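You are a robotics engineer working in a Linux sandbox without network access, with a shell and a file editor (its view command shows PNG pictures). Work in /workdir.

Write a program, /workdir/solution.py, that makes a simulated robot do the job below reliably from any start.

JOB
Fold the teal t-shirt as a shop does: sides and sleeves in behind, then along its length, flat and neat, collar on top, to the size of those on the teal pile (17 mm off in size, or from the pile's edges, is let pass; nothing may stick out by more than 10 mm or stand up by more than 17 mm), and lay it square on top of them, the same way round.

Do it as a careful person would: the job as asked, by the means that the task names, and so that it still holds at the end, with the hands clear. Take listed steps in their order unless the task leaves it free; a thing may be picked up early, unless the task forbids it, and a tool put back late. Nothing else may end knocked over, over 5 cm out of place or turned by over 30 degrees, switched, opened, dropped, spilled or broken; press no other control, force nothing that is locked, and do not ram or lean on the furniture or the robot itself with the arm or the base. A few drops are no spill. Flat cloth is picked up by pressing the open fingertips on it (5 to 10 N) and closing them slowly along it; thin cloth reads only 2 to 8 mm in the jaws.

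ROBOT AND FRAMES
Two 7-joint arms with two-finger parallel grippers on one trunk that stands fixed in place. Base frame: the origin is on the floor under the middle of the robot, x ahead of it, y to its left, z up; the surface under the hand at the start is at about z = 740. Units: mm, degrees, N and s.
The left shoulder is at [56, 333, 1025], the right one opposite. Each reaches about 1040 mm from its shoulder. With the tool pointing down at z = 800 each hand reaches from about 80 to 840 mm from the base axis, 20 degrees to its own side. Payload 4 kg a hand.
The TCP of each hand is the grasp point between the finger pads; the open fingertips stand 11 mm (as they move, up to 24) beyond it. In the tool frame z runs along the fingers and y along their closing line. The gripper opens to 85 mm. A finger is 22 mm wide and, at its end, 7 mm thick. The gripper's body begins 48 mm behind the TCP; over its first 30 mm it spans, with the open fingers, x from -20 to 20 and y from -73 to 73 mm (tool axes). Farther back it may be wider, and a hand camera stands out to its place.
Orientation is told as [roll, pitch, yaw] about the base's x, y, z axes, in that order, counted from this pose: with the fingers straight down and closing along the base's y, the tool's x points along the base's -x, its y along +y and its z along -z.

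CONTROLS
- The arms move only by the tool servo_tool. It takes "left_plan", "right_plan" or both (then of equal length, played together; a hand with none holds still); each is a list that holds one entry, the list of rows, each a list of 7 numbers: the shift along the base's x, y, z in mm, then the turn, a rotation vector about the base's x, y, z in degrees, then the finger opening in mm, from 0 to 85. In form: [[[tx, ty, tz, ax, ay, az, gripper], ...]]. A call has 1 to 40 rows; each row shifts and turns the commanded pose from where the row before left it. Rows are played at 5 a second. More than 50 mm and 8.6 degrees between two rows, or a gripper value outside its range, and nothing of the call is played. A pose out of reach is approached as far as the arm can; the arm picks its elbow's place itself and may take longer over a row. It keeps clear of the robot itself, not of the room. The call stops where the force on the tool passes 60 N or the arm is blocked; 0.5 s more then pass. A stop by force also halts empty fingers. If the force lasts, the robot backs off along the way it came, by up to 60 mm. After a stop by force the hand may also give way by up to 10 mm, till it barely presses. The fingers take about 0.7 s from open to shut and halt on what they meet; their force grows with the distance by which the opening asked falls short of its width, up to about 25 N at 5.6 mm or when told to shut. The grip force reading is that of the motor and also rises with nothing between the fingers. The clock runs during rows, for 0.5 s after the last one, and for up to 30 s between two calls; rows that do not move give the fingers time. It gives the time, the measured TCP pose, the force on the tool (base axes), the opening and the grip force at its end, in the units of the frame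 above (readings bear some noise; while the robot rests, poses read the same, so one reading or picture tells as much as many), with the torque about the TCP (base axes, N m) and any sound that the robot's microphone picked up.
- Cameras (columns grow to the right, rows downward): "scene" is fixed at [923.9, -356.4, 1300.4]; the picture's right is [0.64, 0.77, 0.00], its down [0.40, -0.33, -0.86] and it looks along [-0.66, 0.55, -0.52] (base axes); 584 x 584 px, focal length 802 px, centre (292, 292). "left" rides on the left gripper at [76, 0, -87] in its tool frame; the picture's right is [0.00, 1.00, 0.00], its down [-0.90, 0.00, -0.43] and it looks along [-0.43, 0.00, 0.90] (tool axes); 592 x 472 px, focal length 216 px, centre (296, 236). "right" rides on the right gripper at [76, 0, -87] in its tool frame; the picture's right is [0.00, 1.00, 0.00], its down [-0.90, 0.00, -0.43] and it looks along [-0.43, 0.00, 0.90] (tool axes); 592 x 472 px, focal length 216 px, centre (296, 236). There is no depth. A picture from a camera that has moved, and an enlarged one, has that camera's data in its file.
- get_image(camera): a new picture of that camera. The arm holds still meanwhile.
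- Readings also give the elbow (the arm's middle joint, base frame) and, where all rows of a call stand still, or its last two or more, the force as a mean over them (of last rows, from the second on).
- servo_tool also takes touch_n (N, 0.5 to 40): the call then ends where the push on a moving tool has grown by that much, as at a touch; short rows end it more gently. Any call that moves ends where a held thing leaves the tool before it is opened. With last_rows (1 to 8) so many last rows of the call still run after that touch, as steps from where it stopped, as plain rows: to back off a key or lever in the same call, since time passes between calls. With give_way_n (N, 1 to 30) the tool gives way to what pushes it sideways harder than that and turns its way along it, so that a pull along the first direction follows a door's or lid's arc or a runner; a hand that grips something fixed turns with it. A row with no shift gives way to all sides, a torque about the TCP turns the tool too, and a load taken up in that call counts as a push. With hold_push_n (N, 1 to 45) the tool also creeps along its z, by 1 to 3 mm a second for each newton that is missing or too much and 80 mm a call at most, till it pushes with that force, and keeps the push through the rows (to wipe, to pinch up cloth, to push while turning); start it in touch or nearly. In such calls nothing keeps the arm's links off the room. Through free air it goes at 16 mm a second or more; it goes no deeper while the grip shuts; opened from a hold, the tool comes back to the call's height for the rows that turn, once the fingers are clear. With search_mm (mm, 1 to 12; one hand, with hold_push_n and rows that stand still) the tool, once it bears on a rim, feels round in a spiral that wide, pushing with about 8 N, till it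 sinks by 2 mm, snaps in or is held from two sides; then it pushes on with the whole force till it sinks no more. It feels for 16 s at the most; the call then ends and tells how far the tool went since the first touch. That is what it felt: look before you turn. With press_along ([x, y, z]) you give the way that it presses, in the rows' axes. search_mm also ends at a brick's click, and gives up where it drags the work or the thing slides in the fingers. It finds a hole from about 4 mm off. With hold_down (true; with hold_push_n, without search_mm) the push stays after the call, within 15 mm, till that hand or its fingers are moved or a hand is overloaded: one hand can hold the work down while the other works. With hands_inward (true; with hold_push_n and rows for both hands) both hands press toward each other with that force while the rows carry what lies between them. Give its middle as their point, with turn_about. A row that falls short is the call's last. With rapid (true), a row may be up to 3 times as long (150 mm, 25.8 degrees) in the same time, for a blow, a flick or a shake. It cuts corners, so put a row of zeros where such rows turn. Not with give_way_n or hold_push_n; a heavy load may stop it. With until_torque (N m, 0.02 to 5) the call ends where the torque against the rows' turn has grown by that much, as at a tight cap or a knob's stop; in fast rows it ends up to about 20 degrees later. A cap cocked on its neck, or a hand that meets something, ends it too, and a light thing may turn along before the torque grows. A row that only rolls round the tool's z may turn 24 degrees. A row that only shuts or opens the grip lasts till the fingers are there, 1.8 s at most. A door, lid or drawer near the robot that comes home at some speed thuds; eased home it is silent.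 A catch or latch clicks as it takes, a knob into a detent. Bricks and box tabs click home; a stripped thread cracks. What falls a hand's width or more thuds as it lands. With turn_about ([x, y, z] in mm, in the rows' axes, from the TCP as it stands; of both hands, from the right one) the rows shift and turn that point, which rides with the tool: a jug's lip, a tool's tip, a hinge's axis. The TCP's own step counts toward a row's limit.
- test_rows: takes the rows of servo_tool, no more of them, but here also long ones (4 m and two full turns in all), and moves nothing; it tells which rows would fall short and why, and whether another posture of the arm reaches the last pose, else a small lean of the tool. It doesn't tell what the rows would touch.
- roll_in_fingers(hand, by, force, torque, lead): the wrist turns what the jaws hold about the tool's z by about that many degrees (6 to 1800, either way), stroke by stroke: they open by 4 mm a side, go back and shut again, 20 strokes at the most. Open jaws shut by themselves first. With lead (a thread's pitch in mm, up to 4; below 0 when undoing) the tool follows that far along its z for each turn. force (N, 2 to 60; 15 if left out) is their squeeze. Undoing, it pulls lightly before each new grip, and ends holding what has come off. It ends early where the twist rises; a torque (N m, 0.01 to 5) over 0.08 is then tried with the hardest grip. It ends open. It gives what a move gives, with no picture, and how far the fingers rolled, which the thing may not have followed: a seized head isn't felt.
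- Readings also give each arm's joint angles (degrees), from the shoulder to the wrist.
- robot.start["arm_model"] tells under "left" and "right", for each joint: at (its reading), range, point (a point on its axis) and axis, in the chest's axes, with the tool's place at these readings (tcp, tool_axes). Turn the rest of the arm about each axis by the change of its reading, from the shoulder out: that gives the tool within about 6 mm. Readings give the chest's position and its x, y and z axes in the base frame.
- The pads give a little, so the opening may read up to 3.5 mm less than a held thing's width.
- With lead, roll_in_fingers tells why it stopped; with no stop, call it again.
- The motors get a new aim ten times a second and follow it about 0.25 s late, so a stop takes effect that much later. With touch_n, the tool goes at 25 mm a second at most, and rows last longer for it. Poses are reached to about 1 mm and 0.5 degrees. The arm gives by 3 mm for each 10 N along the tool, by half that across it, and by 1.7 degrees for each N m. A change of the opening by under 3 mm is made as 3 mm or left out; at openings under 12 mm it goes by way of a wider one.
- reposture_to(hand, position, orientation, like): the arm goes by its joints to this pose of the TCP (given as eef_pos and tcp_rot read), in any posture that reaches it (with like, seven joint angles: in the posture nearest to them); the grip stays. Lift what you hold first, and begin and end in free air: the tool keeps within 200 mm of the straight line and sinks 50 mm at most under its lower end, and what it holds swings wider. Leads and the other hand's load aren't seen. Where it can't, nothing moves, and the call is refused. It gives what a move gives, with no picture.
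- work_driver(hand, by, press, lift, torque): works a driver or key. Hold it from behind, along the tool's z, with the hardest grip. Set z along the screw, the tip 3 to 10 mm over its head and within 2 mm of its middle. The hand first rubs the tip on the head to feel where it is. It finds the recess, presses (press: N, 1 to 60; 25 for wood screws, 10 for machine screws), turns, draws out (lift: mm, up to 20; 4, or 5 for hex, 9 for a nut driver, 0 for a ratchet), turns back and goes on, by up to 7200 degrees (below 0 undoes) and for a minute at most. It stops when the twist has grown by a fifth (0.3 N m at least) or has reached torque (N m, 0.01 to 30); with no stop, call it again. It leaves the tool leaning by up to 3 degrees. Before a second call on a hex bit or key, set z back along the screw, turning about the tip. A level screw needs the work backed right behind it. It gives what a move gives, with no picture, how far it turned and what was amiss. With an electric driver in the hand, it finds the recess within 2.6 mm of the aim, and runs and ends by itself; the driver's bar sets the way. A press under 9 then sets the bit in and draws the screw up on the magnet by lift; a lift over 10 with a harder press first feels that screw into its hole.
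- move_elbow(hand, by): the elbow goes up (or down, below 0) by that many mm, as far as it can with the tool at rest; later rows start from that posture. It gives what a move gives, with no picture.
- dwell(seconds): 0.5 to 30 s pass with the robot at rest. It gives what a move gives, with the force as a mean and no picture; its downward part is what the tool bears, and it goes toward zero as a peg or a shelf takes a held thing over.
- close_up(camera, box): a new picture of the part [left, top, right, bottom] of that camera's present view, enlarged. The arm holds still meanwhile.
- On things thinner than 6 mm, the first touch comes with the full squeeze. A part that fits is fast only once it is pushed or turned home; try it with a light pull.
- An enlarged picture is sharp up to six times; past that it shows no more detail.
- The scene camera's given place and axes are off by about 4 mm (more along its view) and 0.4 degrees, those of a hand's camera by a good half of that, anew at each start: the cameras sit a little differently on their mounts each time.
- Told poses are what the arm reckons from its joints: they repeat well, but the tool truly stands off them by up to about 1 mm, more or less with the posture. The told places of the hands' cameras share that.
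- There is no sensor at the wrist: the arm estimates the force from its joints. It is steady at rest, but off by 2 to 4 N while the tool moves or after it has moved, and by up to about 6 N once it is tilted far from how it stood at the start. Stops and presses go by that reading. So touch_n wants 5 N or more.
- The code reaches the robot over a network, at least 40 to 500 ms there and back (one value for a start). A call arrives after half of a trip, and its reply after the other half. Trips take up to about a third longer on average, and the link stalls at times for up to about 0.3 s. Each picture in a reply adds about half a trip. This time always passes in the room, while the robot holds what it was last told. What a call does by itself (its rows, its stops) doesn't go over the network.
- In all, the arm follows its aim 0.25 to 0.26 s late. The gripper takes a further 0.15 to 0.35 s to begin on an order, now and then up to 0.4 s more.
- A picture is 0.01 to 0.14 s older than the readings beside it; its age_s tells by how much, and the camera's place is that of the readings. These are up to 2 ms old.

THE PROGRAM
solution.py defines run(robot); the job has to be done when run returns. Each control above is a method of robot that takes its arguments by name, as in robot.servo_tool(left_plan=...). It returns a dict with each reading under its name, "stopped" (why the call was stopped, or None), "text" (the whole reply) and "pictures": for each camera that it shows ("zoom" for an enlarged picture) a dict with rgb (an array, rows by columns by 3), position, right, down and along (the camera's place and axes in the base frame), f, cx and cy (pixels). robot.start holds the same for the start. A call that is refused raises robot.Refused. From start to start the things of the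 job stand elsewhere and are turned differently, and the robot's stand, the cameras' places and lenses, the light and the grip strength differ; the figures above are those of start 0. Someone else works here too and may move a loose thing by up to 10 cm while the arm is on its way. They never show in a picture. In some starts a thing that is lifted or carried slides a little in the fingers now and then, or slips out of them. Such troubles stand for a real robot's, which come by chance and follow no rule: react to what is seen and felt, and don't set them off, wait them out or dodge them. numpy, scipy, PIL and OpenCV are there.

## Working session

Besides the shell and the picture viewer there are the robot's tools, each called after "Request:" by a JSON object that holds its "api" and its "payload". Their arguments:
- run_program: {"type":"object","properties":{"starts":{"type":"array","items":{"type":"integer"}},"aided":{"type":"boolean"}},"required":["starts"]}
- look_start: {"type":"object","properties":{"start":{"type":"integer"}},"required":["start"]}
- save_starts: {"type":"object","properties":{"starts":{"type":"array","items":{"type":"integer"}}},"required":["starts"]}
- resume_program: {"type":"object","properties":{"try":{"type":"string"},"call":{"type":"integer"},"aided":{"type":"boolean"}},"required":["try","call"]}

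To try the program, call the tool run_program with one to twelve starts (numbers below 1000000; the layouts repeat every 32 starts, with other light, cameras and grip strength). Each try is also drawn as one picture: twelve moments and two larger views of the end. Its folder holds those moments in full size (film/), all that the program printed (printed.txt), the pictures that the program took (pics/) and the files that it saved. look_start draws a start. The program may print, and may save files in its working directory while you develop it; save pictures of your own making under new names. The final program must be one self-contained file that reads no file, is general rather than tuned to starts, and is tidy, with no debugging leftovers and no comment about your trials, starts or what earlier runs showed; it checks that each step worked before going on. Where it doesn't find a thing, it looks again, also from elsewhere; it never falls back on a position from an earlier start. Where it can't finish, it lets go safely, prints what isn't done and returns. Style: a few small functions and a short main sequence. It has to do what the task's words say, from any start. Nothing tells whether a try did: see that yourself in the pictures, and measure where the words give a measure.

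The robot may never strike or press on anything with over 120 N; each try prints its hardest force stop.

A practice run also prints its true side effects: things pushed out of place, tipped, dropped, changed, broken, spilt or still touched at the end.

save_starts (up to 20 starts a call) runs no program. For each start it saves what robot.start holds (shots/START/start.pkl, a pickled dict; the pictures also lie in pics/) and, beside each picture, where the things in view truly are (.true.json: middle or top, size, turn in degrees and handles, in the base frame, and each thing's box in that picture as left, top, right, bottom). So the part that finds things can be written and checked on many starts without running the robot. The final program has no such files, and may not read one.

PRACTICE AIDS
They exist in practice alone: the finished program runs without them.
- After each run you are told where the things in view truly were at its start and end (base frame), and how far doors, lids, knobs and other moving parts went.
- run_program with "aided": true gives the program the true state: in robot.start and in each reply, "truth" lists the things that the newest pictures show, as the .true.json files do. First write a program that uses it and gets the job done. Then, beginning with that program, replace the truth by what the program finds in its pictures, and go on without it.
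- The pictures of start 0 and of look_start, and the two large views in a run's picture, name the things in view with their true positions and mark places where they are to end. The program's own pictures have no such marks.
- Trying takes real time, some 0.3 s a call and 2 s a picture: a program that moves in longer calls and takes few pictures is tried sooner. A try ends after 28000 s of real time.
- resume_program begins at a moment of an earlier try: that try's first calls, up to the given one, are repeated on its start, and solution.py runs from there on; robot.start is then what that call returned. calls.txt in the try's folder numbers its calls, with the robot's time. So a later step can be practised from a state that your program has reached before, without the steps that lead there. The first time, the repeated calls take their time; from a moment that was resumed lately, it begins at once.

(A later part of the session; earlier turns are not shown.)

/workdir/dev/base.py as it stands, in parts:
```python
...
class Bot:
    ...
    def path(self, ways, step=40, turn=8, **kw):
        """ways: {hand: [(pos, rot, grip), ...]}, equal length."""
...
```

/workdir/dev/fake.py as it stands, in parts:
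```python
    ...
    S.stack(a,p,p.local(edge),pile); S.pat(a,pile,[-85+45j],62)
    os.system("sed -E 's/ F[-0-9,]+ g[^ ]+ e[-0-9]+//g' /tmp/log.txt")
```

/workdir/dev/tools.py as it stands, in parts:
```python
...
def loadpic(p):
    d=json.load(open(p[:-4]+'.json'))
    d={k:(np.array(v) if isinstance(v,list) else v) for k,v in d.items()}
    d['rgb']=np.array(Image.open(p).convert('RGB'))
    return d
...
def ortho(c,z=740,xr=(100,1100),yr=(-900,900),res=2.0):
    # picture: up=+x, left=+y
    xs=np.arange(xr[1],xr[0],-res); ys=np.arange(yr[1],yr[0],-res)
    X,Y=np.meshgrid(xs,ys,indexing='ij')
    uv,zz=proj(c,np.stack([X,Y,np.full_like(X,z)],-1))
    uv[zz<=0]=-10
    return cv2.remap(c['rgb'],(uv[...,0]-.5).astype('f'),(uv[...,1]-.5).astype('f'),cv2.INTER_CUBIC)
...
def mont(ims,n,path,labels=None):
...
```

```bash
cd /workdir && for s in 4 19; do echo "== $s"; grep -n -B8 -A3 -m1 "would meet" runs/025_start$s/log.txt | cut -c1-330; done; echo; cat dev/tab.py | head -45; python3 dev/tab.py 2>/dev/null | head -40
```

```text
== 4
44-45[117|1012] L 428,24,10,-27,t25 F-1,-1,-2 g3.2/32 e201 R 720,96,3,-2,t20 F0,1,-1 g3.2/32 e-58 
45-46[119|1032] L 426,-55,13,-27,t25 F0,0,-1 g3.2/32 e151 R 718,17,14,-2,t11 F0,0,-1 g3.2/31 e-111 
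46-47[122|1078] L 449,184,8,-12,t47 F-2,-3,0 g3.2/32 e435 R 721,99,9,-2,t34 F-2,-1,-2 g3.2/32 e5 
47-48[125|1112] L 449,198,113,-11,t47 F-3,-3,-2 g34.0/0 e403 R 721,114,121,-2,t34 F0,-0,-1 g34.4/0 e-15 
48-49[130|1122] L 458,153,429,-1,t9 F-1,-0,-1 g84.8/0 e139 R 400,-333,380,-0,t9 F-0,0,-0 g85.2/0 e-364 
49-  SHOT 51 side1 face False [[742, 298, 750], [729, 116, 757], [450, 210, 763], [434, 381, 741], [317, 175, 742]] 771.0 0.7
50-right edge 70,-73 370,-97
51-side 1 409,149 115,194
52:52[138|1134] L 635,241,232,-5,t10 F-2,-2,-2 g38.0/0 e149 R 427,80,229,11,t24 F-1,-0,-2 g38.4/0 e-247  right hand out of reach, approached as far as the arm can: row 11 (row 11: the arm would meet the other arm; short by 44.0 mm and 2.0 degrees)
53-53[140|1137] L 635,242,191,-5,t10 F-2,-1,1 g38.0/0 e141 R 426,80,184,11,t24 F-1,-0,2 g38.4/0 e-233 
54-54[143|1140] L 635,242,181,-5,t10 F-2,1,2 g0.0/25 e139 R 427,80,177,11,t24 F-1,-0,1 g0.0/26 e-231 
55-55[144|1142] L 635,242,193,-5,t10 F1,-0,-2 g0.0/26 e141 R 427,80,189,11,t24 F-1,-1,-1 g0.0/26 e-235 
== 19
33-34[93|792] L 854,300,2,-2,t22 F2,-1,4 g37.9/0 e343 R 590,352,3,23,t40 F-0,-0,8 g38.8/1 e22 
34-35[96|827] L 856,300,1,-2,t23 F0,-1,8 g3.2/28 e343 R 593,352,3,23,t41 F2,-1,7 g3.2/27 e21 
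35-36[97|839] L 855,300,9,-2,t22 F-1,-1,1 g3.2/26 e342 R 590,351,5,23,t40 F1,1,-1 g3.2/27 e19 
36-37[98|858] L 858,371,15,-2,t22 F0,-2,1 g3.2/27 e382 R 590,420,14,23,t47 F1,1,-2 g3.2/27 e22 
37-38[102|886] L 857,395,128,-2,t22 F2,-0,2 g33.6/0 e391 R 591,443,126,23,t47 F1,-0,-2 g34.4/0 e15 
38-39[107|893] L 588,213,429,-0,t9 F1,-0,1 g85.3/0 e291 R 401,-333,379,-0,t9 F-0,-0,-2 g85.3/0 e-334 
39-  SHOT 41 lay3 face False [[860, 388, 748], [867, 97, 742], [552, 12, 747], [594, 429, 741], [458, 253, 742]] 778.0 0.9
40-side -1 412,-143 127,-226
41:42[112|902] L 573,59,183,-21,t22 F-0,-1,2 g37.7/0 e253 R 750,1,185,-1,t40 F-0,-1,0 g37.9/0 e-171  right hand out of reach, approached as far as the arm can: row 13 (row 13: the arm would meet the other arm; short by 28.0 mm and 2.0 degrees)
42-43[114|906] L 573,59,147,-21,t23 F-1,2,-2 g37.7/0 e245 R 751,-0,135,-1,t40 F-1,-2,-1 g37.9/0 e-152 
43-44[116|911] L 573,58,130,-21,t23 F-3,2,0 g0.0/22 e241 R 752,0,120,-1,t40 F0,-0,-1 g0.0/21 e-144 
44-45[117|913] L 572,59,142,-21,t23 F-2,1,-3 g0.0/22 e244 R 752,0,131,-1,t40 F1,1,-2 g0.0/20 e-149 

import sys; sys.path.insert(0,'/workdir/dev')
from tools import *
def unit(deg): return np.array([np.cos(np.radians(deg)), np.sin(np.radians(deg))])
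def sample(pics,P):
    out=np.full(P.shape[:-1],np.nan)
    for c in pics:
        uv,z=proj(c,np.concatenate([P,np.full_like(P[...,:1],740)],-1))
        g=cv2.GaussianBlur(c['rgb'].astype('f').mean(2),(3,3),0)
        v=cv2.remap(g,uv[...,0].astype('f')-.5,uv[...,1].astype('f')-.5,cv2.INTER_LINEAR)
        ok=(z>0)&(uv[...,0]>1)&(uv[...,0]<590)&(uv[...,1]>1)&(uv[...,1]<258)
        out=np.where(ok&np.isnan(out),v,out)
    return out
def edge(pics,o,heads,half,dists):
    best=(-1,)
    for a in heads:
        P=o+dists[:,None,None]*unit(a)+np.linspace(-half,half,41)[None,:,None]*unit(a+90)
        I=np.log(sample(pics,P)+5)
        d=I[:-3]-I[3:]
        sc=np.nan_to_num(np.clip(d,-.5,.5)).mean(1)
        k=sc.argmax()
        if sc[k]>best[0]: best=(sc[k],a,dists[k+1]+1.5)
    return best
if __name__=='__main__':
  out=[]
  for s in range(32):
    st=pickle.load(open(f'shots/{s}/start.pkl','rb'))
    T=json.load(open(sorted(glob.glob(f'shots/{s}/pics/*scene.true.json'))[0]))
    T=T if isinstance(T,list) else T.get('things',T)
    for f in glob.glob(f'shots/{s}/pics/*t.true.json'):
        t=json.load(open(f)); T=T+(t if isinstance(t,list) else t.get('things',t))
    heap=np.array([t for t in T if t['name']=='teal t-shirt'][0]['centre'][:2])
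    pl=max([t for t in T if t['name']=='folded teal t-shirt'],key=lambda t:t['centre'][2])
    pics=[st['pictures'][h] for h in ('left','right')]
    sc,a,d=edge(pics,heap,np.arange(120,241,1.),350,np.arange(120,450,3.))
    e=heap+d*unit(a)
    sc2,a2,d2=edge(pics,e-120*unit(a),[a-90],90,np.arange(250,800,3.))
    l=e+d2*unit(a2)
    print(s,'heap',heap.astype(int),'pile',np.array(pl['centre'][:2]).astype(int),int(pl.get('yaw',pl.get('turn',0))+90),'edge',a-180,int(e@unit(a-180)),'%.2f'%sc,'left',int(l@unit(a2)),'%.2f'%sc2)
    out.append((s,heap,pl['centre'][:2],pl.get('yaw',0)+90,a-180,e@unit(a-180),l@unit(a2)))
  pickle.dump(out,open('dev/layouts.pkl','wb'))
0 heap [637 127] pile [ 614 -264] -26 edge 0.0 347 0.47 left 669 0.50
1 heap [527  79] pile [ 504 -266] -15 edge 0.0 249 0.37 left 663 0.50
2 heap [536 100] pile [ 489 -298] 10 edge 0.0 297 0.50 left 609 0.44
3 heap [ 541 -419] pile [ 285 -692] -76 edge -45.0 443 0.42 left 352 0.00
4 heap [407  77] pile [ 464 -221] 23 edge 0.0 204 0.10 left 670 0.50
5 heap [ 527 -171] pile [ 552 -578] 20 edge 0.0 300 0.50 left 356 0.50
6 heap [541 -62] pile [ 678 -358] -20 edge 0.0 350 0.50 left 516 0.50
7 heap [618 137] pile [ 566 -316] -16 edge 0.0 349 0.50 left 667 0.50
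8 heap [631 -62] pile [ 592 -384] -5 edge 0.0 395 0.49 left 564 0.46
9 heap [480  50] pile [ 544 -399] 5 edge 0.0 298 0.50 left 568 0.50
10 heap [616  77] pile [ 642 -292] 31 edge 0.0 398 0.49 left 670 0.50
11 heap [610 -33] pile [ 631 -308] -19 edge 0.0 398 0.49 left 560 0.50
12 heap [ 501 -271] pile [ 561 -654] 31 edge 0.0 250 0.50 left 319 0.50
13 heap [537 -34] pile [ 498 -289] 1 edge 50.0 113 0.07 left -169 0.00
14 heap [549 -19] pile [ 581 -392] -4 edge 0.0 298 0.50 left 568 0.50
15 heap [556  79] pile [ 575 -151] -14 edge 0.0 251 0.41 left 660 0.44
16 heap [523  24] pile [ 491 -246] 29 edge 0.0 299 0.50 left 611 0.50
17 heap [422 -47] pile [ 388 -338] -10 edge 0.0 201 0.42 left 567 0.38
18 heap [ 573 -210] pile [ 635 -624] 1 edge 0.0 301 0.50 left 365 0.50
19 heap [655  86] pile [ 683 -206] 13 edge 0.0 398 0.47 left 664 0.50
20 heap [621 -18] pile [ 613 -262] 32 edge 0.0 400 0.50 left 569 0.50
21 heap [447  56] pile [ 527 -271] -31 edge 0.0 205 0.39 left 562 0.28
22 heap [482 -40] pile [ 618 -333] -4 edge 0.0 300 0.50 left 568 0.50
23 heap [553  33] pile [ 612 -216] 15 edge 0.0 350 0.50 left 614 0.50
24 heap [592  35] pile [ 548 -321] -19 edge 0.0 299 0.49 left 565 0.46
25 heap [492   0] pile [ 574 -372] -24 edge 0.0 250 0.48 left 515 0.50
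26 heap [626  41] pile [ 719 -265] 23 edge 0.0 399 0.49 left 616 0.50
27 heap [472 214] pile [ 483 -152] -1 edge 0.0 251 0.37 left 717 0.50
28 heap [559  70] pile [ 609 -181] -33 edge 0.0 347 0.49 left 663 0.50
29 heap [633  77] pile [ 650 -250] -11 edge 0.0 400 0.50 left 658 0.49
30 heap [588 146] pile [ 644 -268] -3 edge 0.0 346 0.50 left 664 0.50
31 heap [581  58] pile [ 642 -273] -27 edge 0.0 348 0.50 left 663 0.50
```

```bash
cd /workdir && cut -c1-200 runs/025_start2/log.txt
```

```text
{'sw': 15, 'ds': 15, 'cuff': 30, 'H': 70, 'bite2': 42, 'sweep': 0.3, 'ease': 8, 'lz': 22, 'wipe2': 0}
1[9|9] L 380,250,440,0,t6 F0,-2,-0 g85.1/0 e336 
2[18|19] R 380,-250,440,0,t6 F2,0,-1 g85.1/0 e-336 
5[21|26] L 400,333,380,-0,t9 F2,0,0 g85.1/0 e334 R 426,-295,319,-0,t9 F-0,-0,2 g85.1/0 e-336 
pile 488,-295 11.3 1.0
work 327,62
7[24|31] L 455,96,310,-0,t9 F1,0,-0 g85.1/0 e295 R 400,-332,380,-0,t9 F0,-0,-1 g85.1/0 e-334 
9[28|51] L 481,193,26,-37,t24 F3,1,1 g29.9/0 e344 R 503,23,26,53,t24 F-0,-0,-0 g30.4/0 e-216 
10[30|102] L 481,193,2,-37,t24 F1,2,6 g30.4/0 e338 R 504,23,2,53,t24 F-1,-1,7 g30.4/1 e-205 
11[37|246] L 482,192,2,-37,t25 F1,2,6 g3.5/7 e340 R 506,23,2,53,t25 F2,-1,7 g4.8/7 e-204 
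12[38|268] L 481,193,10,-37,t24 F3,0,-1 g3.5/7 e342 R 503,23,10,53,t24 F0,-0,-2 g4.4/6 e-208 
13[40|313] L 481,193,311,-37,t24 F1,0,0 g3.5/7 e352 R 503,23,310,53,t24 F-0,-1,1 g4.4/6 e-289 
14[42|345] L 566,163,450,-18,t25 F3,2,-2 g3.5/7 e349 R 567,-38,450,18,t26 F-0,-0,-2 g4.4/6 e-267 
15[45|378] L 566,194,450,-18,t25 F2,0,-3 g3.5/7 e357 R 568,-69,450,18,t26 F-1,0,-1 g4.4/6 e-283 STOP stopped in row 8 (left hand): the force on the tool changed 
16[49|449] L 427,188,6,-18,t21 F3,-0,0 g3.5/6 e215 R 426,-64,5,18,t24 F1,0,0 g4.0/5 e-122 
17[52|486] L 414,193,115,-18,t21 F2,0,-2 g30.4/0 e319 R 413,-69,115,18,t24 F-1,-1,-0 g29.9/0 e-215 
18[54|489] L 493,62,430,-0,t9 F2,1,-1 g85.1/0 e263 R 401,-333,381,0,t9 F0,1,0 g85.1/0 e-344 
  SHOT 20 lay1 face True [[689, 180, 742], [662, -90, 743], [487, -39, 741], [458, 197, 741], [604, 53, 748]] 786.0 0.5
21[58|498] L 676,176,22,0,t11 F1,1,-0 g36.3/0 e312 R 660,-93,21,-0,t11 F0,-0,-1 g36.1/0 e-180 
22[60|519] L 676,175,-0,0,t11 F0,1,7 g36.7/0 e308 R 660,-92,-1,-0,t11 F-2,-0,8 g36.1/1 e-176 
23[63|553] L 677,172,-0,0,t12 F1,-2,6 g2.4/25 e308 R 661,-92,-1,-0,t11 F-0,-0,6 g2.4/25 e-179 
24[64|562] L 675,175,7,0,t11 F1,-1,-1 g2.4/25 e308 R 659,-93,6,0,t11 F0,1,-1 g2.4/25 e-179 
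25[66|586] L 676,175,308,0,t11 F1,0,-2 g2.4/24 e307 R 659,-93,306,-0,t11 F0,0,-1 g2.4/25 e-213 
26[69|606] L 569,181,450,0,t25 F2,2,-1 g2.4/25 e337 R 568,-57,450,0,t25 F0,-1,-1 g2.4/25 e-242 
27[70|620] L 569,201,450,-0,t25 F2,-1,-1 g2.4/25 e341 R 567,-77,450,0,t25 F0,1,-1 g2.4/25 e-253 STOP stopped in row 6 (right hand): the force on the tool changed
28[76|683] L 751,197,5,0,t34 F-2,0,-0 g2.4/25 e416 R 753,-72,5,-0,t34 F-3,0,0 g2.4/24 e-281 
29[79|698] L 742,214,114,0,t34 F2,-0,0 g30.4/0 e415 R 744,-90,115,-0,t34 F-1,-0,-1 g30.4/0 e-285 
30[83|702] L 492,63,430,-0,t9 F2,2,-1 g85.1/0 e250 R 401,-333,380,0,t9 F0,-0,-1 g85.1/0 e-341 
  SHOT 32 lay2 face False [[770, 202, 742], [748, -59, 742], [459, -95, 741], [434, 297, 746], [345, 63, 742]] 769.0 0.9
shirt 335,69 0.2
side 1 422,136 118,222
33[88|710] L 758,206,30,0,t11 F1,2,-0 g38.1/0 e297 R 452,291,28,25,t25 F0,-1,-1 g37.6/0 e-4 
34[91|726] L 758,207,-1,0,t11 F-2,2,7 g38.5/0 e295 R 452,292,0,25,t25 F-1,-2,7 g38.5/1 e6 
35[93|751] L 759,205,0,0,t11 F2,-0,7 g2.4/25 e297 R 455,293,-0,25,t25 F-1,-2,7 g2.4/25 e4 
36[94|762] L 757,206,5,0,t11 F2,1,-0 g2.4/24 e297 R 453,292,4,25,t25 F-1,-0,-1 g2.4/25 e2 
37[96|787] L 758,277,15,0,t11 F3,1,-1 g2.4/24 e340 R 452,361,14,25,t25 F-1,-1,-0 g2.4/25 e33 
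38[101|808] L 756,301,128,0,t11 F2,0,-2 g34.1/0 e441 R 452,385,129,25,t25 F-0,1,-1 g34.3/0 e38 
39[106|814] L 493,122,430,-0,t9 F2,1,-1 g85.1/0 e348 R 399,-333,381,0,t9 F1,1,-0 g84.7/0 e-342 
  SHOT 41 lay3 face False [[769, 292, 742], [753, 19, 742], [461, -92, 743], [433, 378, 753], [350, 136, 742]] 761.0 1.0
side -1 416,-134 140,-222
42[112|824] L 485,-77,29,-24,t25 F2,0,-2 g38.1/0 e106 R 758,18,28,1,t19 F-0,-1,0 g38.5/0 e-135 
43[115|844] L 485,-78,1,-24,t25 F0,1,7 g38.5/1 e83 R 757,18,-2,1,t19 F-2,-1,6 g38.7/1 e-131 
44[117|864] L 486,-78,1,-24,t25 F1,2,7 g3.5/24 e85 R 760,16,-1,1,t20 F0,-3,7 g2.4/25 e-134 
45[119|883] L 484,-77,8,-24,t25 F1,0,-2 g3.5/25 e92 R 757,18,4,2,t19 F0,1,-2 g2.4/25 e-134 
46[120|905] L 487,-158,14,-23,t25 F3,1,-1 g3.5/25 e65 R 759,-61,14,2,t11 F-0,-0,-0 g2.4/25 e-189 
47[124|963] L 495,87,8,-8,t48 F1,1,1 g3.5/25 e527 R 758,2,8,1,t34 F-1,0,0 g2.4/25 e-47 
48[128|1010] L 494,117,112,-8,t47 F2,-1,-2 g34.3/0 e588 R 756,32,117,1,t33 F-0,-1,-1 g33.7/0 e-57 
49[132|1016] L 492,63,430,-0,t9 F2,0,-0 g85.1/0 e306 R 402,-333,380,0,t9 F0,0,-1 g85.1/0 e-346 
  SHOT 51 side1 face False [[769, 208, 742], [747, -25, 756], [482, 113, 768], [431, 292, 753], [349, 53, 742]] 776.0 0.7
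right edge 70,-64 370,-111
side 1 384,163 115,187
52[137|1025] L 755,205,28,-7,t11 F1,1,-1 g37.6/0 e402 R 490,263,29,18,t25 F1,-0,-1 g38.5/0 e2 
53[140|1049] L 756,205,-0,-7,t11 F-1,1,7 g38.1/1 e400 R 491,264,-0,18,t25 F-1,-2,8 g38.7/2 e11 
54[146|1137] L 757,205,-0,-7,t12 F1,2,7 g2.4/25 e402 R 493,264,-0,17,t25 F0,-2,8 g3.5/6 e10 
55[147|1149] L 756,205,4,-7,t11 F2,-0,-1 g2.4/24 e401 R 491,263,4,18,t25 F-1,0,-2 g3.5/5 e8 
56[150|1188] L 740,81,8,-8,t29 F2,1,1 g2.4/25 e177 R 484,88,9,3,t48 F-2,-1,-0 g3.3/4 e-266 
57[154|1227] L 735,52,117,-7,t28 F3,0,1 g34.3/0 e145 R 480,58,112,3,t47 F-1,0,-0 g34.3/0 e-338 
58[157|1232] L 400,333,378,-0,t9 F1,0,0 g85.1/0 e311 R 427,-294,320,-0,t9 F-1,1,-1 g85.1/0 e-420 
pile 487,-294 11.4 1.0
60[160|1238] L 492,63,432,0,t9 F1,0,-0 g85.1/0 e302 R 400,-333,381,-0,t9 F1,-1,-0 g85.1/0 e-403 
61[161|1239] R 400,-334,381,-0,t9 F0,-1,-0 g85.1/0 e-360  right hand out of reach, approached as far as the arm can: row 1
  SHOT 63 side2 face False [[751, 74, 755], [755, -15, 753], [479, 113, 761], [480, 108, 780], [350, 38, 742]] 780.0 0.5
widths 70/-105 71/-100 78/-93 86/-89 94/-82 98/-76 -11.8 429.3
length 421.8 38,66 38,-67
64[168|1250] L 382,155,31,-157,t23 F2,0,-1 g40.0/0 e522 R 375,-17,32,152,t23 F0,0,1 g40.5/0 e-391 
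65[170|1273] L 383,154,0,-158,t23 F1,1,7 g40.7/1 e522 R 375,-17,2,152,t23 F-1,0,2 g40.5/0 e-388 
66[173|1308] L 382,135,2,-157,t23 F1,2,8 g2.9/24 e504 R 376,4,2,153,t23 F1,-2,6 g3.5/25 e-369 
67[174|1318] L 381,135,11,-157,t23 F1,0,-1 g2.9/24 e504 R 375,3,11,153,t23 F1,1,-1 g3.5/25 e-369 
68[180|1415] L 708,124,73,-3,t32 F1,0,-2 g2.9/24 e487 R 701,-16,73,-3,t31 F-2,-0,0 g3.5/24 e-325 
71[182|1453] L 766,122,12,-3,t31 F-0,0,-0 g2.9/25 e462 R 760,-19,13,-3,t31 F-0,-1,-1 g3.5/25 e-315 
72[185|1490] L 766,137,121,-3,t31 F2,0,-2 g36.3/0 e465 R 758,-34,121,-3,t31 F-0,-0,-2 g36.3/0 e-335 
73[188|1494] L 611,57,330,0,t9 F2,2,-1 g85.1/0 e286 R 400,-333,379,-0,t9 F1,0,-1 g85.1/0 e-322 
  SHOT 75 packet [[757, 74, 750], [771, -18, 747], [687, 105, 769], [663, 132, 761], [795, 17, 742]] 786.0 0.3
  RECT 198.1 160.1 201.4 177.0 785,-30 791,130 590,142 587,-35
NOTE P 228x 182 189 180
all layers 56,69 56,-70
76[192|1502] L 751,131,38,-1,t25 F0,0,1 g57.2/0 e432 R 748,-26,39,-1,t25 F0,-0,0 g57.2/0 e-295 
77[195|1535] L 752,132,-1,-1,t25 F0,2,6 g58.1/1 e428 R 749,-26,-2,-1,t25 F-3,-2,7 g58.1/2 e-288 
78[198|1606] L 754,119,2,-1,t26 F-1,1,7 g5.9/16 e423 R 752,-13,3,-1,t26 F0,0,7 g6.8/19 e-283 
79[198|1632] L 752,120,7,-1,t26 F2,-2,-2 g5.5/16 e422 R 751,-15,7,-1,t26 F0,2,0 g6.4/18 e-283 
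80[200|1672] L 730,121,80,-1,t30 F1,-1,-3 g5.5/16 e462 R 727,-15,78,-1,t30 F0,2,-1 g5.9/16 e-324 
81[201|1708] L 729,123,81,-1,t30 F2,-4,-2 g5.9/16 e467 R 727,-18,80,-1,t30 F-1,4,0 g5.9/17 e-329 STOP stopped in row 5 (left hand): the force on the tool changed 
NOTE half 62.3
84[204|1782] L 581,120,267,-1,t22 F2,1,-1 g5.5/16 e471 R 579,-9,266,-1,t22 F-0,1,-0 g5.9/16 e-345 
86[206|1837] R 580,-9,266,-1,t22 F0,1,-1 g5.9/17 e-285  right hand out of reach, approached as far as the arm can: row 1
87[209|1888] L 377,-154,268,11,t22 F2,1,-2 g5.5/15 e277 R 402,-276,267,11,t10 F1,0,0 g5.5/16 e-351 
88[210|1902] R 402,-276,267,11,t10 F1,0,-0 g5.5/16 e-351  right hand out of reach, approached as far as the arm can: row 1
89[214|1988] L 535,-222,84,12,t30 F0,-0,-0 g5.5/15 e148 R 558,-343,84,11,t22 F-1,-0,0 g5.5/16 e-426 
90[218|2025] L 530,-205,192,12,t30 F0,2,-0 g39.6/0 e187 R 561,-360,195,11,t23 F0,-0,0 g40.0/0 e-402 
91[221|2030] L 399,333,379,-0,t9 F2,-0,1 g85.1/0 e470 R 427,-294,320,-0,t9 F0,-0,-0 g84.7/0 e-337 
  SHOT 93 laid [[550, -264, 812], [578, -350, 809], [438, -286, 810], [454, -206, 806], [594, -308, 804]] 849.0 0.3
  RECT 203.0 155.2 196.2 195.6 609,-348 569,-198 374,-220 416,-411
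NOTE L -115..114 101/98 102/99 97/92 pile+1-4
94[224|2035] R 396,-267,110,11,t0 F1,-0,0 g60.1/0 e-336 
95[227|2100] R 397,-266,67,12,t1 F-2,2,12 g61.2/4 e-333 
96[228|2116] R 396,-267,106,12,t0 F1,0,-0 g59.2/0 e-336 STOP stopped in row 1 (right hand): the held thing left the tool;
97[229|2120] R 396,-268,111,12,t0 F1,-1,-1 g59.2/0 e-336 
98[230|2121] R 413,-355,109,12,t0 F0,1,0 g59.2/0 e-373 
99[233|2194] R 414,-355,68,11,t0 F-2,-1,11 g60.7/3 e-374 
100[234|2205] R 413,-355,106,11,t0 F0,-0,0 g59.2/0 e-372 STOP stopped in row 1 (right hand): the held thing left the tool;
101[235|2208] R 413,-355,111,11,t0 F0,0,-1 g59.2/0 e-372 
102[236|2216] R 551,-332,109,11,t0 F-0,-0,0 g59.2/0 e-366 
103[239|2252] R 553,-335,67,11,t1 F-1,-3,12 g61.2/4 e-363 
104[240|2263] R 551,-332,103,11,t0 F1,0,-0 g59.2/0 e-363 STOP stopped in row 1 (right hand): the held thing left the tool;
105[241|2264] R 550,-332,111,11,t0 F1,-0,-2 g59.2/0 e-363 
106[242|2265] R 532,-235,109,11,t0 F-0,-3,-0 g59.2/0 e-314 
107[245|2297] R 532,-234,66,11,t0 F-2,-0,12 g60.5/3 e-310 
108[246|2307] R 532,-235,104,11,t0 F1,-1,0 g59.2/0 e-314 
109[247|2310] R 464,-258,111,12,t0 F3,-1,0 g59.2/0 e-329 
110[249|2348] R 465,-255,68,12,t1 F-2,2,12 g61.6/5 e-326 
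111[250|2361] R 465,-257,105,12,t0 F0,-0,-1 g59.2/0 e-327 STOP stopped in row 1 (right hand): the held thing left the tool;
112[251|2363] R 464,-258,110,12,t0 F1,-0,-2 g59.2/0 e-328 
113[253|2365] R 481,-335,110,12,t0 F0,-0,0 g59.2/0 e-362 
114[256|2400] R 482,-336,68,11,t0 F-1,-2,12 g60.7/3 e-362 
115[256|2414] R 480,-335,105,11,t0 F0,0,-1 g59.2/0 e-362 
116[259|2416] L 400,333,380,-0,t9 F2,1,1 g85.1/0 e468 R 428,-296,319,-0,t9 F-0,1,0 g85.1/0 e-337 
  SHOT 118 patted [[550, -264, 809], [577, -353, 805], [440, -288, 811], [453, -207, 804], [598, -309, 804]] 833.0 0.3
  RECT 215.8 163.3 201.0 193.6 616,-351 571,-194 372,-222 409,-412
NOTE P -115..118 98/99 102/102 100/96 pile+2-4
```

```bash
cd /workdir && python3 dev/y.py 025 side2,packet,s0,patted 240 0,2,7,9,15,25 && cat dev/tools.py && ls runs/025_start22/pics | tr '\n' ' '
```

```text
import json,pickle,numpy as np,cv2,glob,os
from PIL import Image
def loadpic(p):
    d=json.load(open(p[:-4]+'.json'))
    d={k:(np.array(v) if isinstance(v,list) else v) for k,v in d.items()}
    d['rgb']=np.array(Image.open(p).convert('RGB'))
    return d
def proj(c,P):
    d=np.asarray(P,float)-c['position']
    z=d@c['along']
    return np.stack([c['cx']+c['f']*(d@c['right'])/z,c['cy']+c['f']*(d@c['down'])/z],-1),z
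def back(c,uv,z):
    uv=np.asarray(uv,float)
    r=c['along']+(uv[...,:1]-c['cx'])/c['f']*c['right']+(uv[...,1:]-c['cy'])/c['f']*c['down']
    t=(z-c['position'][2])/r[...,2:]
    return c['position']+t*r
def ortho(c,z=740,xr=(100,1100),yr=(-900,900),res=2.0):
    # picture: up=+x, left=+y
    xs=np.arange(xr[1],xr[0],-res); ys=np.arange(yr[1],yr[0],-res)
    X,Y=np.meshgrid(xs,ys,indexing='ij')
    uv,zz=proj(c,np.stack([X,Y,np.full_like(X,z)],-1))
    uv[zz<=0]=-10
    return cv2.remap(c['rgb'],(uv[...,0]-.5).astype('f'),(uv[...,1]-.5).astype('f'),cv2.INTER_CUBIC)
def grid(im,xr,yr,res,step=100):
    im=im.copy()
    for x in range(int(np.ceil(xr[0]/step))*step,int(xr[1])+1,step):
        r=int((xr[1]-x)/res); cv2.line(im,(0,r),(12,r),(255,0,0),1); cv2.putText(im,str(x),(14,r+4),0,.35,(255,0,0),1)
        for y in range(int(np.ceil(yr[0]/step))*step,int(yr[1])+1,step):
            cv2.drawMarker(im,(int((yr[1]-y)/res),r),(255,0,0),0,4,1)
    for y in range(int(np.ceil(yr[0]/step))*step,int(yr[1])+1,step):
        cv2.putText(im,str(y),(int((yr[1]-y)/res)-12,10),0,.35,(255,0,0),1)
    return im
def mont(ims,n,path,labels=None):
    h=max(i.shape[0] for i in ims); w=max(i.shape[1] for i in ims)
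    R=(len(ims)+n-1)//n
    W=np.zeros((R*h,n*w,3),np.uint8)
    for k,i in enumerate(ims):
        i=np.ascontiguousarray(i)
        if labels is not None: cv2.putText(i,str(labels[k]),(4,i.shape[0]-6),0,.5,(255,0,255),1)
        W[k//n*h:k//n*h+i.shape[0],k%n*w:k%n*w+i.shape[1]]=i
    Image.fromarray(W).save(path,quality=88)
000_left.json 000_left.png 000_right.json 000_right.png 000_scene.json 000_scene.png 005_left.json 005_left.png 006_right.json 006_right.png 008_right.json 008_right.png 011_left.json 011_left.png 027_left.json 027_left.png 028_zoom.json 028_zoom.png 043_left.json 043_left.png 044_zoom.json 044_zoom.png 055_left.json 055_left.png 056_zoom.json 056_zoom.png 068_left.json 068_left.png 069_zoom.json 069_zoom.png 080_right.json 080_right.png 082_left.json 082_left.png 083_zoom.json 083_zoom.png 091_left.json 091_left.png 092_right.json 092_right.png 097_left.json 097_left.png 098_zoom.json 098_zoom.png 106_left.json 106_left.png 107_right.json 107_right.png 109_zoom.json 109_zoom.png 118_right.json 118_right.png 119_zoom.json 119_zoom.png 143_right.json 143_right.png 144_zoom.json 144_zoom.png 
```

View /tmp/o.jpg

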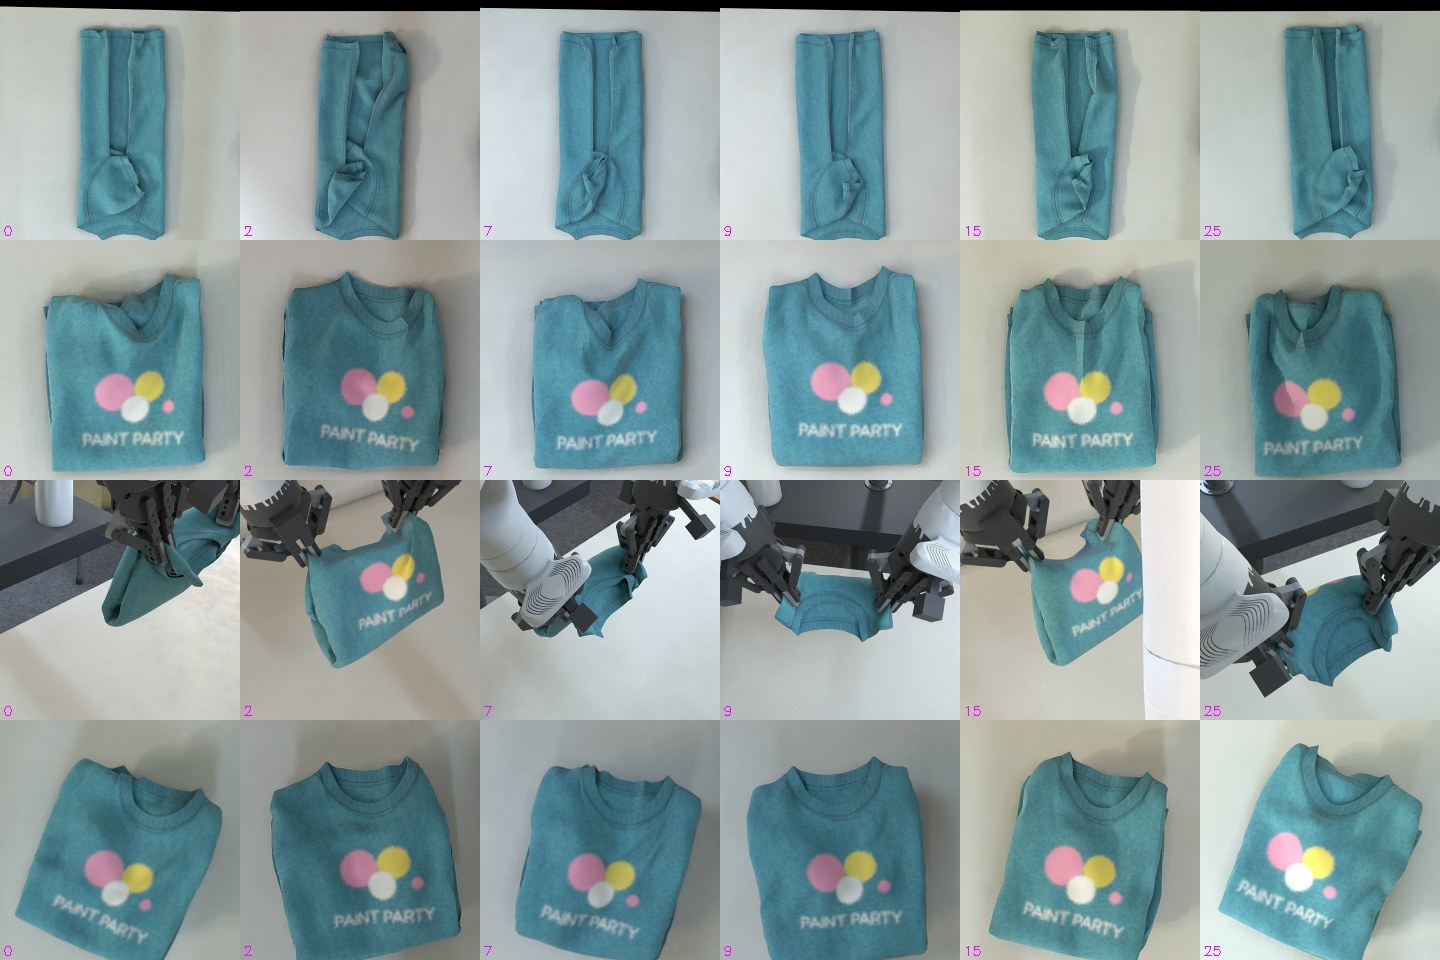

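```bash
cd /workdir && echo "--meet"; grep -H "would meet" runs/02[0-5]_*/log.txt | sed -E 's/ F[-0-9,]+ g[^ ]+//g; s/out of reach, approached as far as the arm can//; s/runs\///; s/\/log.txt//' | cut -c1-210 | head -24; echo "--left tool"; grep -H "held thing" runs/0*/log.txt | grep -v " g5[0-9]\| g6[0-9]" | sed -E 's/ F[-0-9,]+//g; s/runs\///; s/\/log.txt//' | cut -c1-190 | head -20; echo "--pile moves"; python3 - <<'P'
import glob,re
for f in sorted(glob.glob('/workdir/runs/0*/log.txt')):
    p=[l.split()[1] for l in open(f) if l.startswith('pile ')]
    p=[complex(*map(float,x.split(','))) for x in p if ',' in x]
    if len(p)>1 and abs(p[0]-p[-1])>5: print(f,p)
P
```

```text
--meet
023_start19:46[122|1332] L 576,74,50,-12,t24 e320 R 852,58,30,1,t43 e-103  right hand : row 7 (row 7: the arm would meet the other arm; short by 7.0 mm and 3.0 degrees)
025_start13:43[112|858] L 442,-41,181,-21,t22 e243 R 667,-51,170,0,t13 e-135  left hand : row 10 (row 10: the arm would meet the other arm; short by 5.0 mm and 0.0 degrees)
025_start13:57[145|1088] L 617,149,245,-4,t10 e61 R 425,-9,241,11,t17 e-202  right hand : row 9 (row 9: the arm would meet the other arm; short by 41.0 mm and 2.0 degrees)
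025_start13:69[174|1273] L 720,153,48,-5,t14 e88 R 443,162,74,11,t37 e-153  left hand : row 7 (row 7: the arm would meet the other arm; short by 12.0 mm and 3.0 degrees)
025_start13:70[179|1311] L 718,123,92,-5,t15 e63 R 441,133,111,11,t37 e-188 STOP stopped in row 12 (left hand): the arm was blocked (arm near left hand : row 11 (row 11: the arm would meet the other arm; short 
025_start13:71[181|1314] L 718,125,122,-5,t15 e71 R 441,132,136,11,t37 e-213  right hand : row 3 (row 3: the arm would meet the other arm; short by 6.0 mm and 0.0 degrees)
025_start15:52[154|1305] L 666,320,194,-4,t11 e194 R 433,237,188,16,t37 e-79  right hand : row 14 (row 14: the arm would meet the other arm; short by 18.0 mm and 1.0 degrees)
025_start19:42[112|902] L 573,59,183,-21,t22 e253 R 750,1,185,-1,t40 e-171  right hand : row 13 (row 13: the arm would meet the other arm; short by 28.0 mm and 2.0 degrees)
025_start19:46[119|915] L 571,51,125,-22,t22 e233 R 752,4,128,-1,t40 e-148  right hand : row 1 (row 1: the arm would meet the other arm; short by 29.0 mm and 1.0 degrees)
025_start26:42[109|831] L 577,-21,168,-21,t23 e219 R 769,-32,175,1,t34 e-178  right hand : row 13 (row 13: the arm would meet the other arm; short by 32.0 mm and 2.0 degrees)
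025_start26:46[117|844] L 577,-45,41,-24,t25 e156 R 853,39,28,1,t37 e-138  left hand : row 4 (row 4: the arm would meet the other arm; short by 13.0 mm and 1.0 degrees)
025_start28:42[122|1178] L 539,94,184,-18,t22 e262 R 726,55,181,2,t38 e-134  right hand : row 13 (row 13: the arm would meet the other arm; short by 14.0 mm and 1.0 degrees)
025_start28:46[131|1192] L 537,86,110,-19,t23 e233 R 725,57,126,2,t38 e-114  right hand : row 1 (row 1: the arm would meet the other arm; short by 38.0 mm and 2.0 degrees)
025_start28:50[139|1204] L 536,79,51,-20,t23 e203 R 740,77,62,3,t40 e-77  right hand : row 1 (row 1: the arm would meet the other arm; short by 8.0 mm and 0.0 degrees)
025_start4:52[138|1134] L 635,241,232,-5,t10 e149 R 427,80,229,11,t24 e-247  right hand : row 11 (row 11: the arm would meet the other arm; short by 44.0 mm and 2.0 degrees)
025_start4:56[147|1147] L 728,291,33,-6,t11 e273 R 442,351,39,18,t31 e3  left hand : row 8 (row 8: the arm would meet the other arm; short by 6.0 mm and 0.0 degrees) right hand out of reach, approached as far a
025_start4:60[160|1314] L 728,278,29,-7,t10 e244 R 444,357,39,18,t26 e-2  right hand : row 3 (row 3: the arm would meet the other arm; short by 23.0 mm and 4.0 degrees)
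025_start4:61[163|1336] L 727,263,74,-7,t10 e249 R 442,343,51,18,t26 e-15  right hand : row 10 (row 10: the arm would meet the other arm; short by 32.0 mm and 0.0 degrees)
--left tool
014_start16:64[154|1105] L 737,188,6,-0,t27 g3.6/45 e290 R 737,12,0,-1,t28 g2.0/45 e-157 STOP stopped in row 1 (right hand): the held thing left the tool;
016_start2:6[165|460] L 470,100,94,-0,t0 g40.0/0 e237 STOP stopped in row 3 (left hand): the held thing left the tool; 
016_start2:12[177|549] L 535,99,93,0,t0 g39.2/0 e232 STOP stopped in row 3 (left hand): the held thing left the tool; 
016_start2:15[183|592] L 535,10,91,-0,t0 g39.2/0 e177 STOP stopped in row 3 (left hand): the held thing left the tool; 
017_start2:4[143|908] L 662,170,16,-90,t12 g40.7/0 e385 R 663,10,13,90,t12 g40.7/0 e-211 STOP stopped in row 1 (left hand): the held thing left the tool; 
017_start2:8[148|943] L 639,169,17,-90,t12 g40.0/0 e388 STOP stopped in row 1 (left hand): the held thing left the tool; 
017_start2:12[153|974] L 567,170,18,-90,t12 g40.0/0 e396 R 566,10,17,90,t12 g40.7/0 e-220 STOP stopped in row 1 (left hand): the held thing left the tool; 
017_start2:19[162|1027] L 471,171,21,-90,t12 g40.0/0 e393 R 471,9,20,90,t12 g40.7/0 e-217 STOP stopped in row 1 (right hand): the held thing left the tool;
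017_start2:26[171|1084] L 374,170,23,-90,t12 g40.0/0 e366 R 374,10,21,90,t12 g40.7/0 e-204 STOP stopped in row 1 (left hand): the held thing left the tool; 
017_start2:30[175|1109] L 351,170,24,-90,t12 g40.0/0 e360 STOP stopped in row 1 (left hand): the held thing left the tool; 
023_start19:95[219|2378] R 724,-145,97,14,t3 g70.0/0 e-232 STOP stopped in row 2 (right hand): the held thing left the tool;
023_start22:14[46|620] L 564,102,449,-19,t25 g0.0/26 e326 R 560,-98,450,17,t25 g4.5/33 e-302 STOP stopped in row 10 (left hand): the held thing left the tool;
--pile moves
/workdir/runs/023_start22/log.txt [(617-332j), (630-332j)]
```

```bash
cd /workdir && python3 - <<'P'
import sys; sys.path.insert(0,'dev')
from tools import *
ims=[];lab=[]
for s in (22,26,9,15):
    r=f'runs/025_start{s}/pics/'
    L=sorted(glob.glob(r+'*_left.png'))
    # picture after the partial lift = last left picture
    f=L[-1]; n=int(os.path.basename(f)[:3])
    for g in (f, r+f'{n+1:03d}_right.png'):
        im=loadpic(g)['rgb'][150:472,96:496]
        ims.append(cv2.resize((255*(im/255.)**.7).astype('uint8'),(340,274),interpolation=cv2.INTER_AREA)); lab.append(s)
mont(ims,4,'/tmp/o.jpg',lab)
P
for s in 22 26; do grep -A9 "SHOT.*packet" runs/025_start$s/log.txt | cut -c1-170; done
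```

```text
  SHOT 74 packet [[762, 28, 751], [766, -27, 749], [723, 40, 762], [671, 24, 757], [799, -8, 742]] 781.0 0.3
  RECT 176.3 201.9 184.3 202.3 795,83 594,102 583,-82 785,-93
NOTE P 226x 181 187 191
all layers 55,74 55,-70
75[201|1787] L 757,82,39,-4,t26 F-1,-2,1 g60.8/0 e379 R 745,-78,38,-4,t25 F-3,0,1 g61.1/0 e-295 
76[204|1820] L 756,82,1,-4,t26 F-1,-0,1 g60.8/0 e376 R 745,-78,1,-4,t25 F-2,0,3 g61.1/0 e-291 
77[207|1885] L 759,71,4,-5,t26 F-2,-2,6 g6.4/10 e370 R 748,-67,4,-4,t26 F-3,0,7 g6.4/13 e-285 
78[208|1925] L 757,71,10,-5,t26 F-2,-3,1 g4.8/32 e371 R 747,-67,11,-4,t26 F-3,2,0 g6.1/12 e-286 
79[210|1964] L 734,73,80,-4,t29 F-1,-2,0 g4.8/33 e408 R 724,-66,80,-4,t30 F-3,2,2 g4.8/33 e-328 
80[212|2004] L 733,76,79,-4,t30 F-2,-4,1 g4.8/33 e418 R 723,-70,81,-4,t30 F-3,4,1 g5.1/32 e-336 STOP stopped in row 5 (right hand): the force on the tool changed
  SHOT 78 packet [[866, 129, 749], [864, 40, 753], [795, 122, 765], [775, 117, 751], [899, 73, 742]] 786.0 0.3
  RECT 212.0 171.1 203.2 183.0 900,2 894,173 691,183 688,0
NOTE P 223x 191 186 179
all layers 54,61 54,-61
79[200|1568] L 852,169,39,0,t28 F1,1,-2 g57.0/0 e332 R 851,13,37,-0,t33 F2,0,2 g57.0/0 e-228 
80[203|1604] L 853,171,-3,0,t28 F-1,2,5 g58.4/2 e332 R 852,13,-0,-0,t33 F-1,1,7 g57.7/1 e-224 
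81[205|1671] L 856,152,2,0,t29 F-2,2,6 g6.6/5 e324 R 855,31,4,-0,t34 F1,-2,7 g8.0/6 e-213 
82[207|1713] L 853,150,5,0,t28 F-2,-0,-0 g3.8/28 e321 R 853,31,8,-0,t33 F0,-1,2 g7.3/4 e-212 
83[208|1755] L 830,153,79,-0,t30 F0,1,-2 g3.5/29 e354 R 830,33,79,0,t35 F2,-2,-2 g7.3/4 e-262 
84[210|1795] L 829,160,80,-0,t30 F1,-2,-2 g3.5/29 e360 R 830,24,80,-0,t35 F2,1,-0 g7.3/4 e-267 STOP stopped in row 6 (right hand): the force on the tool changed
```

View /tmp/o.jpg

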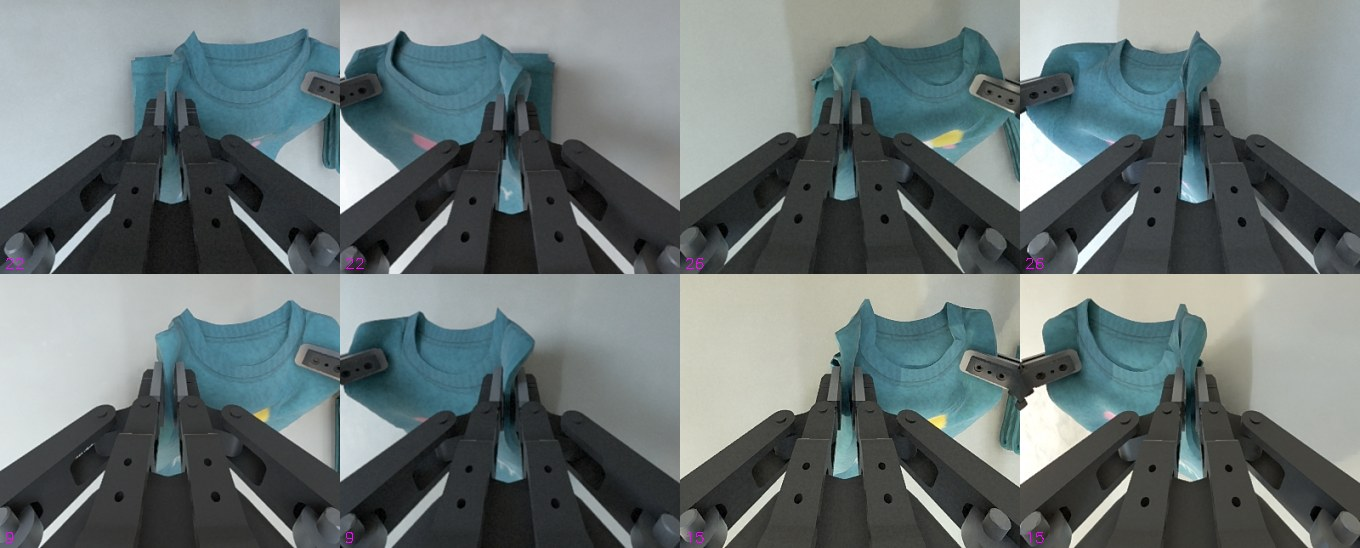

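```bash
cd /workdir && python3 - <<'P'
import sys; sys.path.insert(0,'dev')
from tools import *
import pickle
L={l[0]:l for l in pickle.load(open('dev/layouts.pkl','rb'))}
rows=[[],[],[]]
for s in (0,2,4,7,13,19,22,26):
    r=f'runs/025_start{s}/pics/'
    F=sorted(glob.glob(r+'*_left.png'))[2:5]
    for k,f in enumerate(F):
        c=loadpic(f); m=L[s][1] if k==0 else c['position'][:2]-[20,0]
        R=230 if k==0 else 290
        im=ortho(c,748,(m[0]-R,m[0]+R),(m[1]-R,m[1]+R),R/180)[:360,:360]
        rows[k].append(cv2.resize((255*(im/255.)**.75).astype('uint8'),(180,180),interpolation=cv2.INTER_AREA))
mont(sum(rows,[]),8,'/tmp/o.jpg')
P
```

```text
(no output)
```

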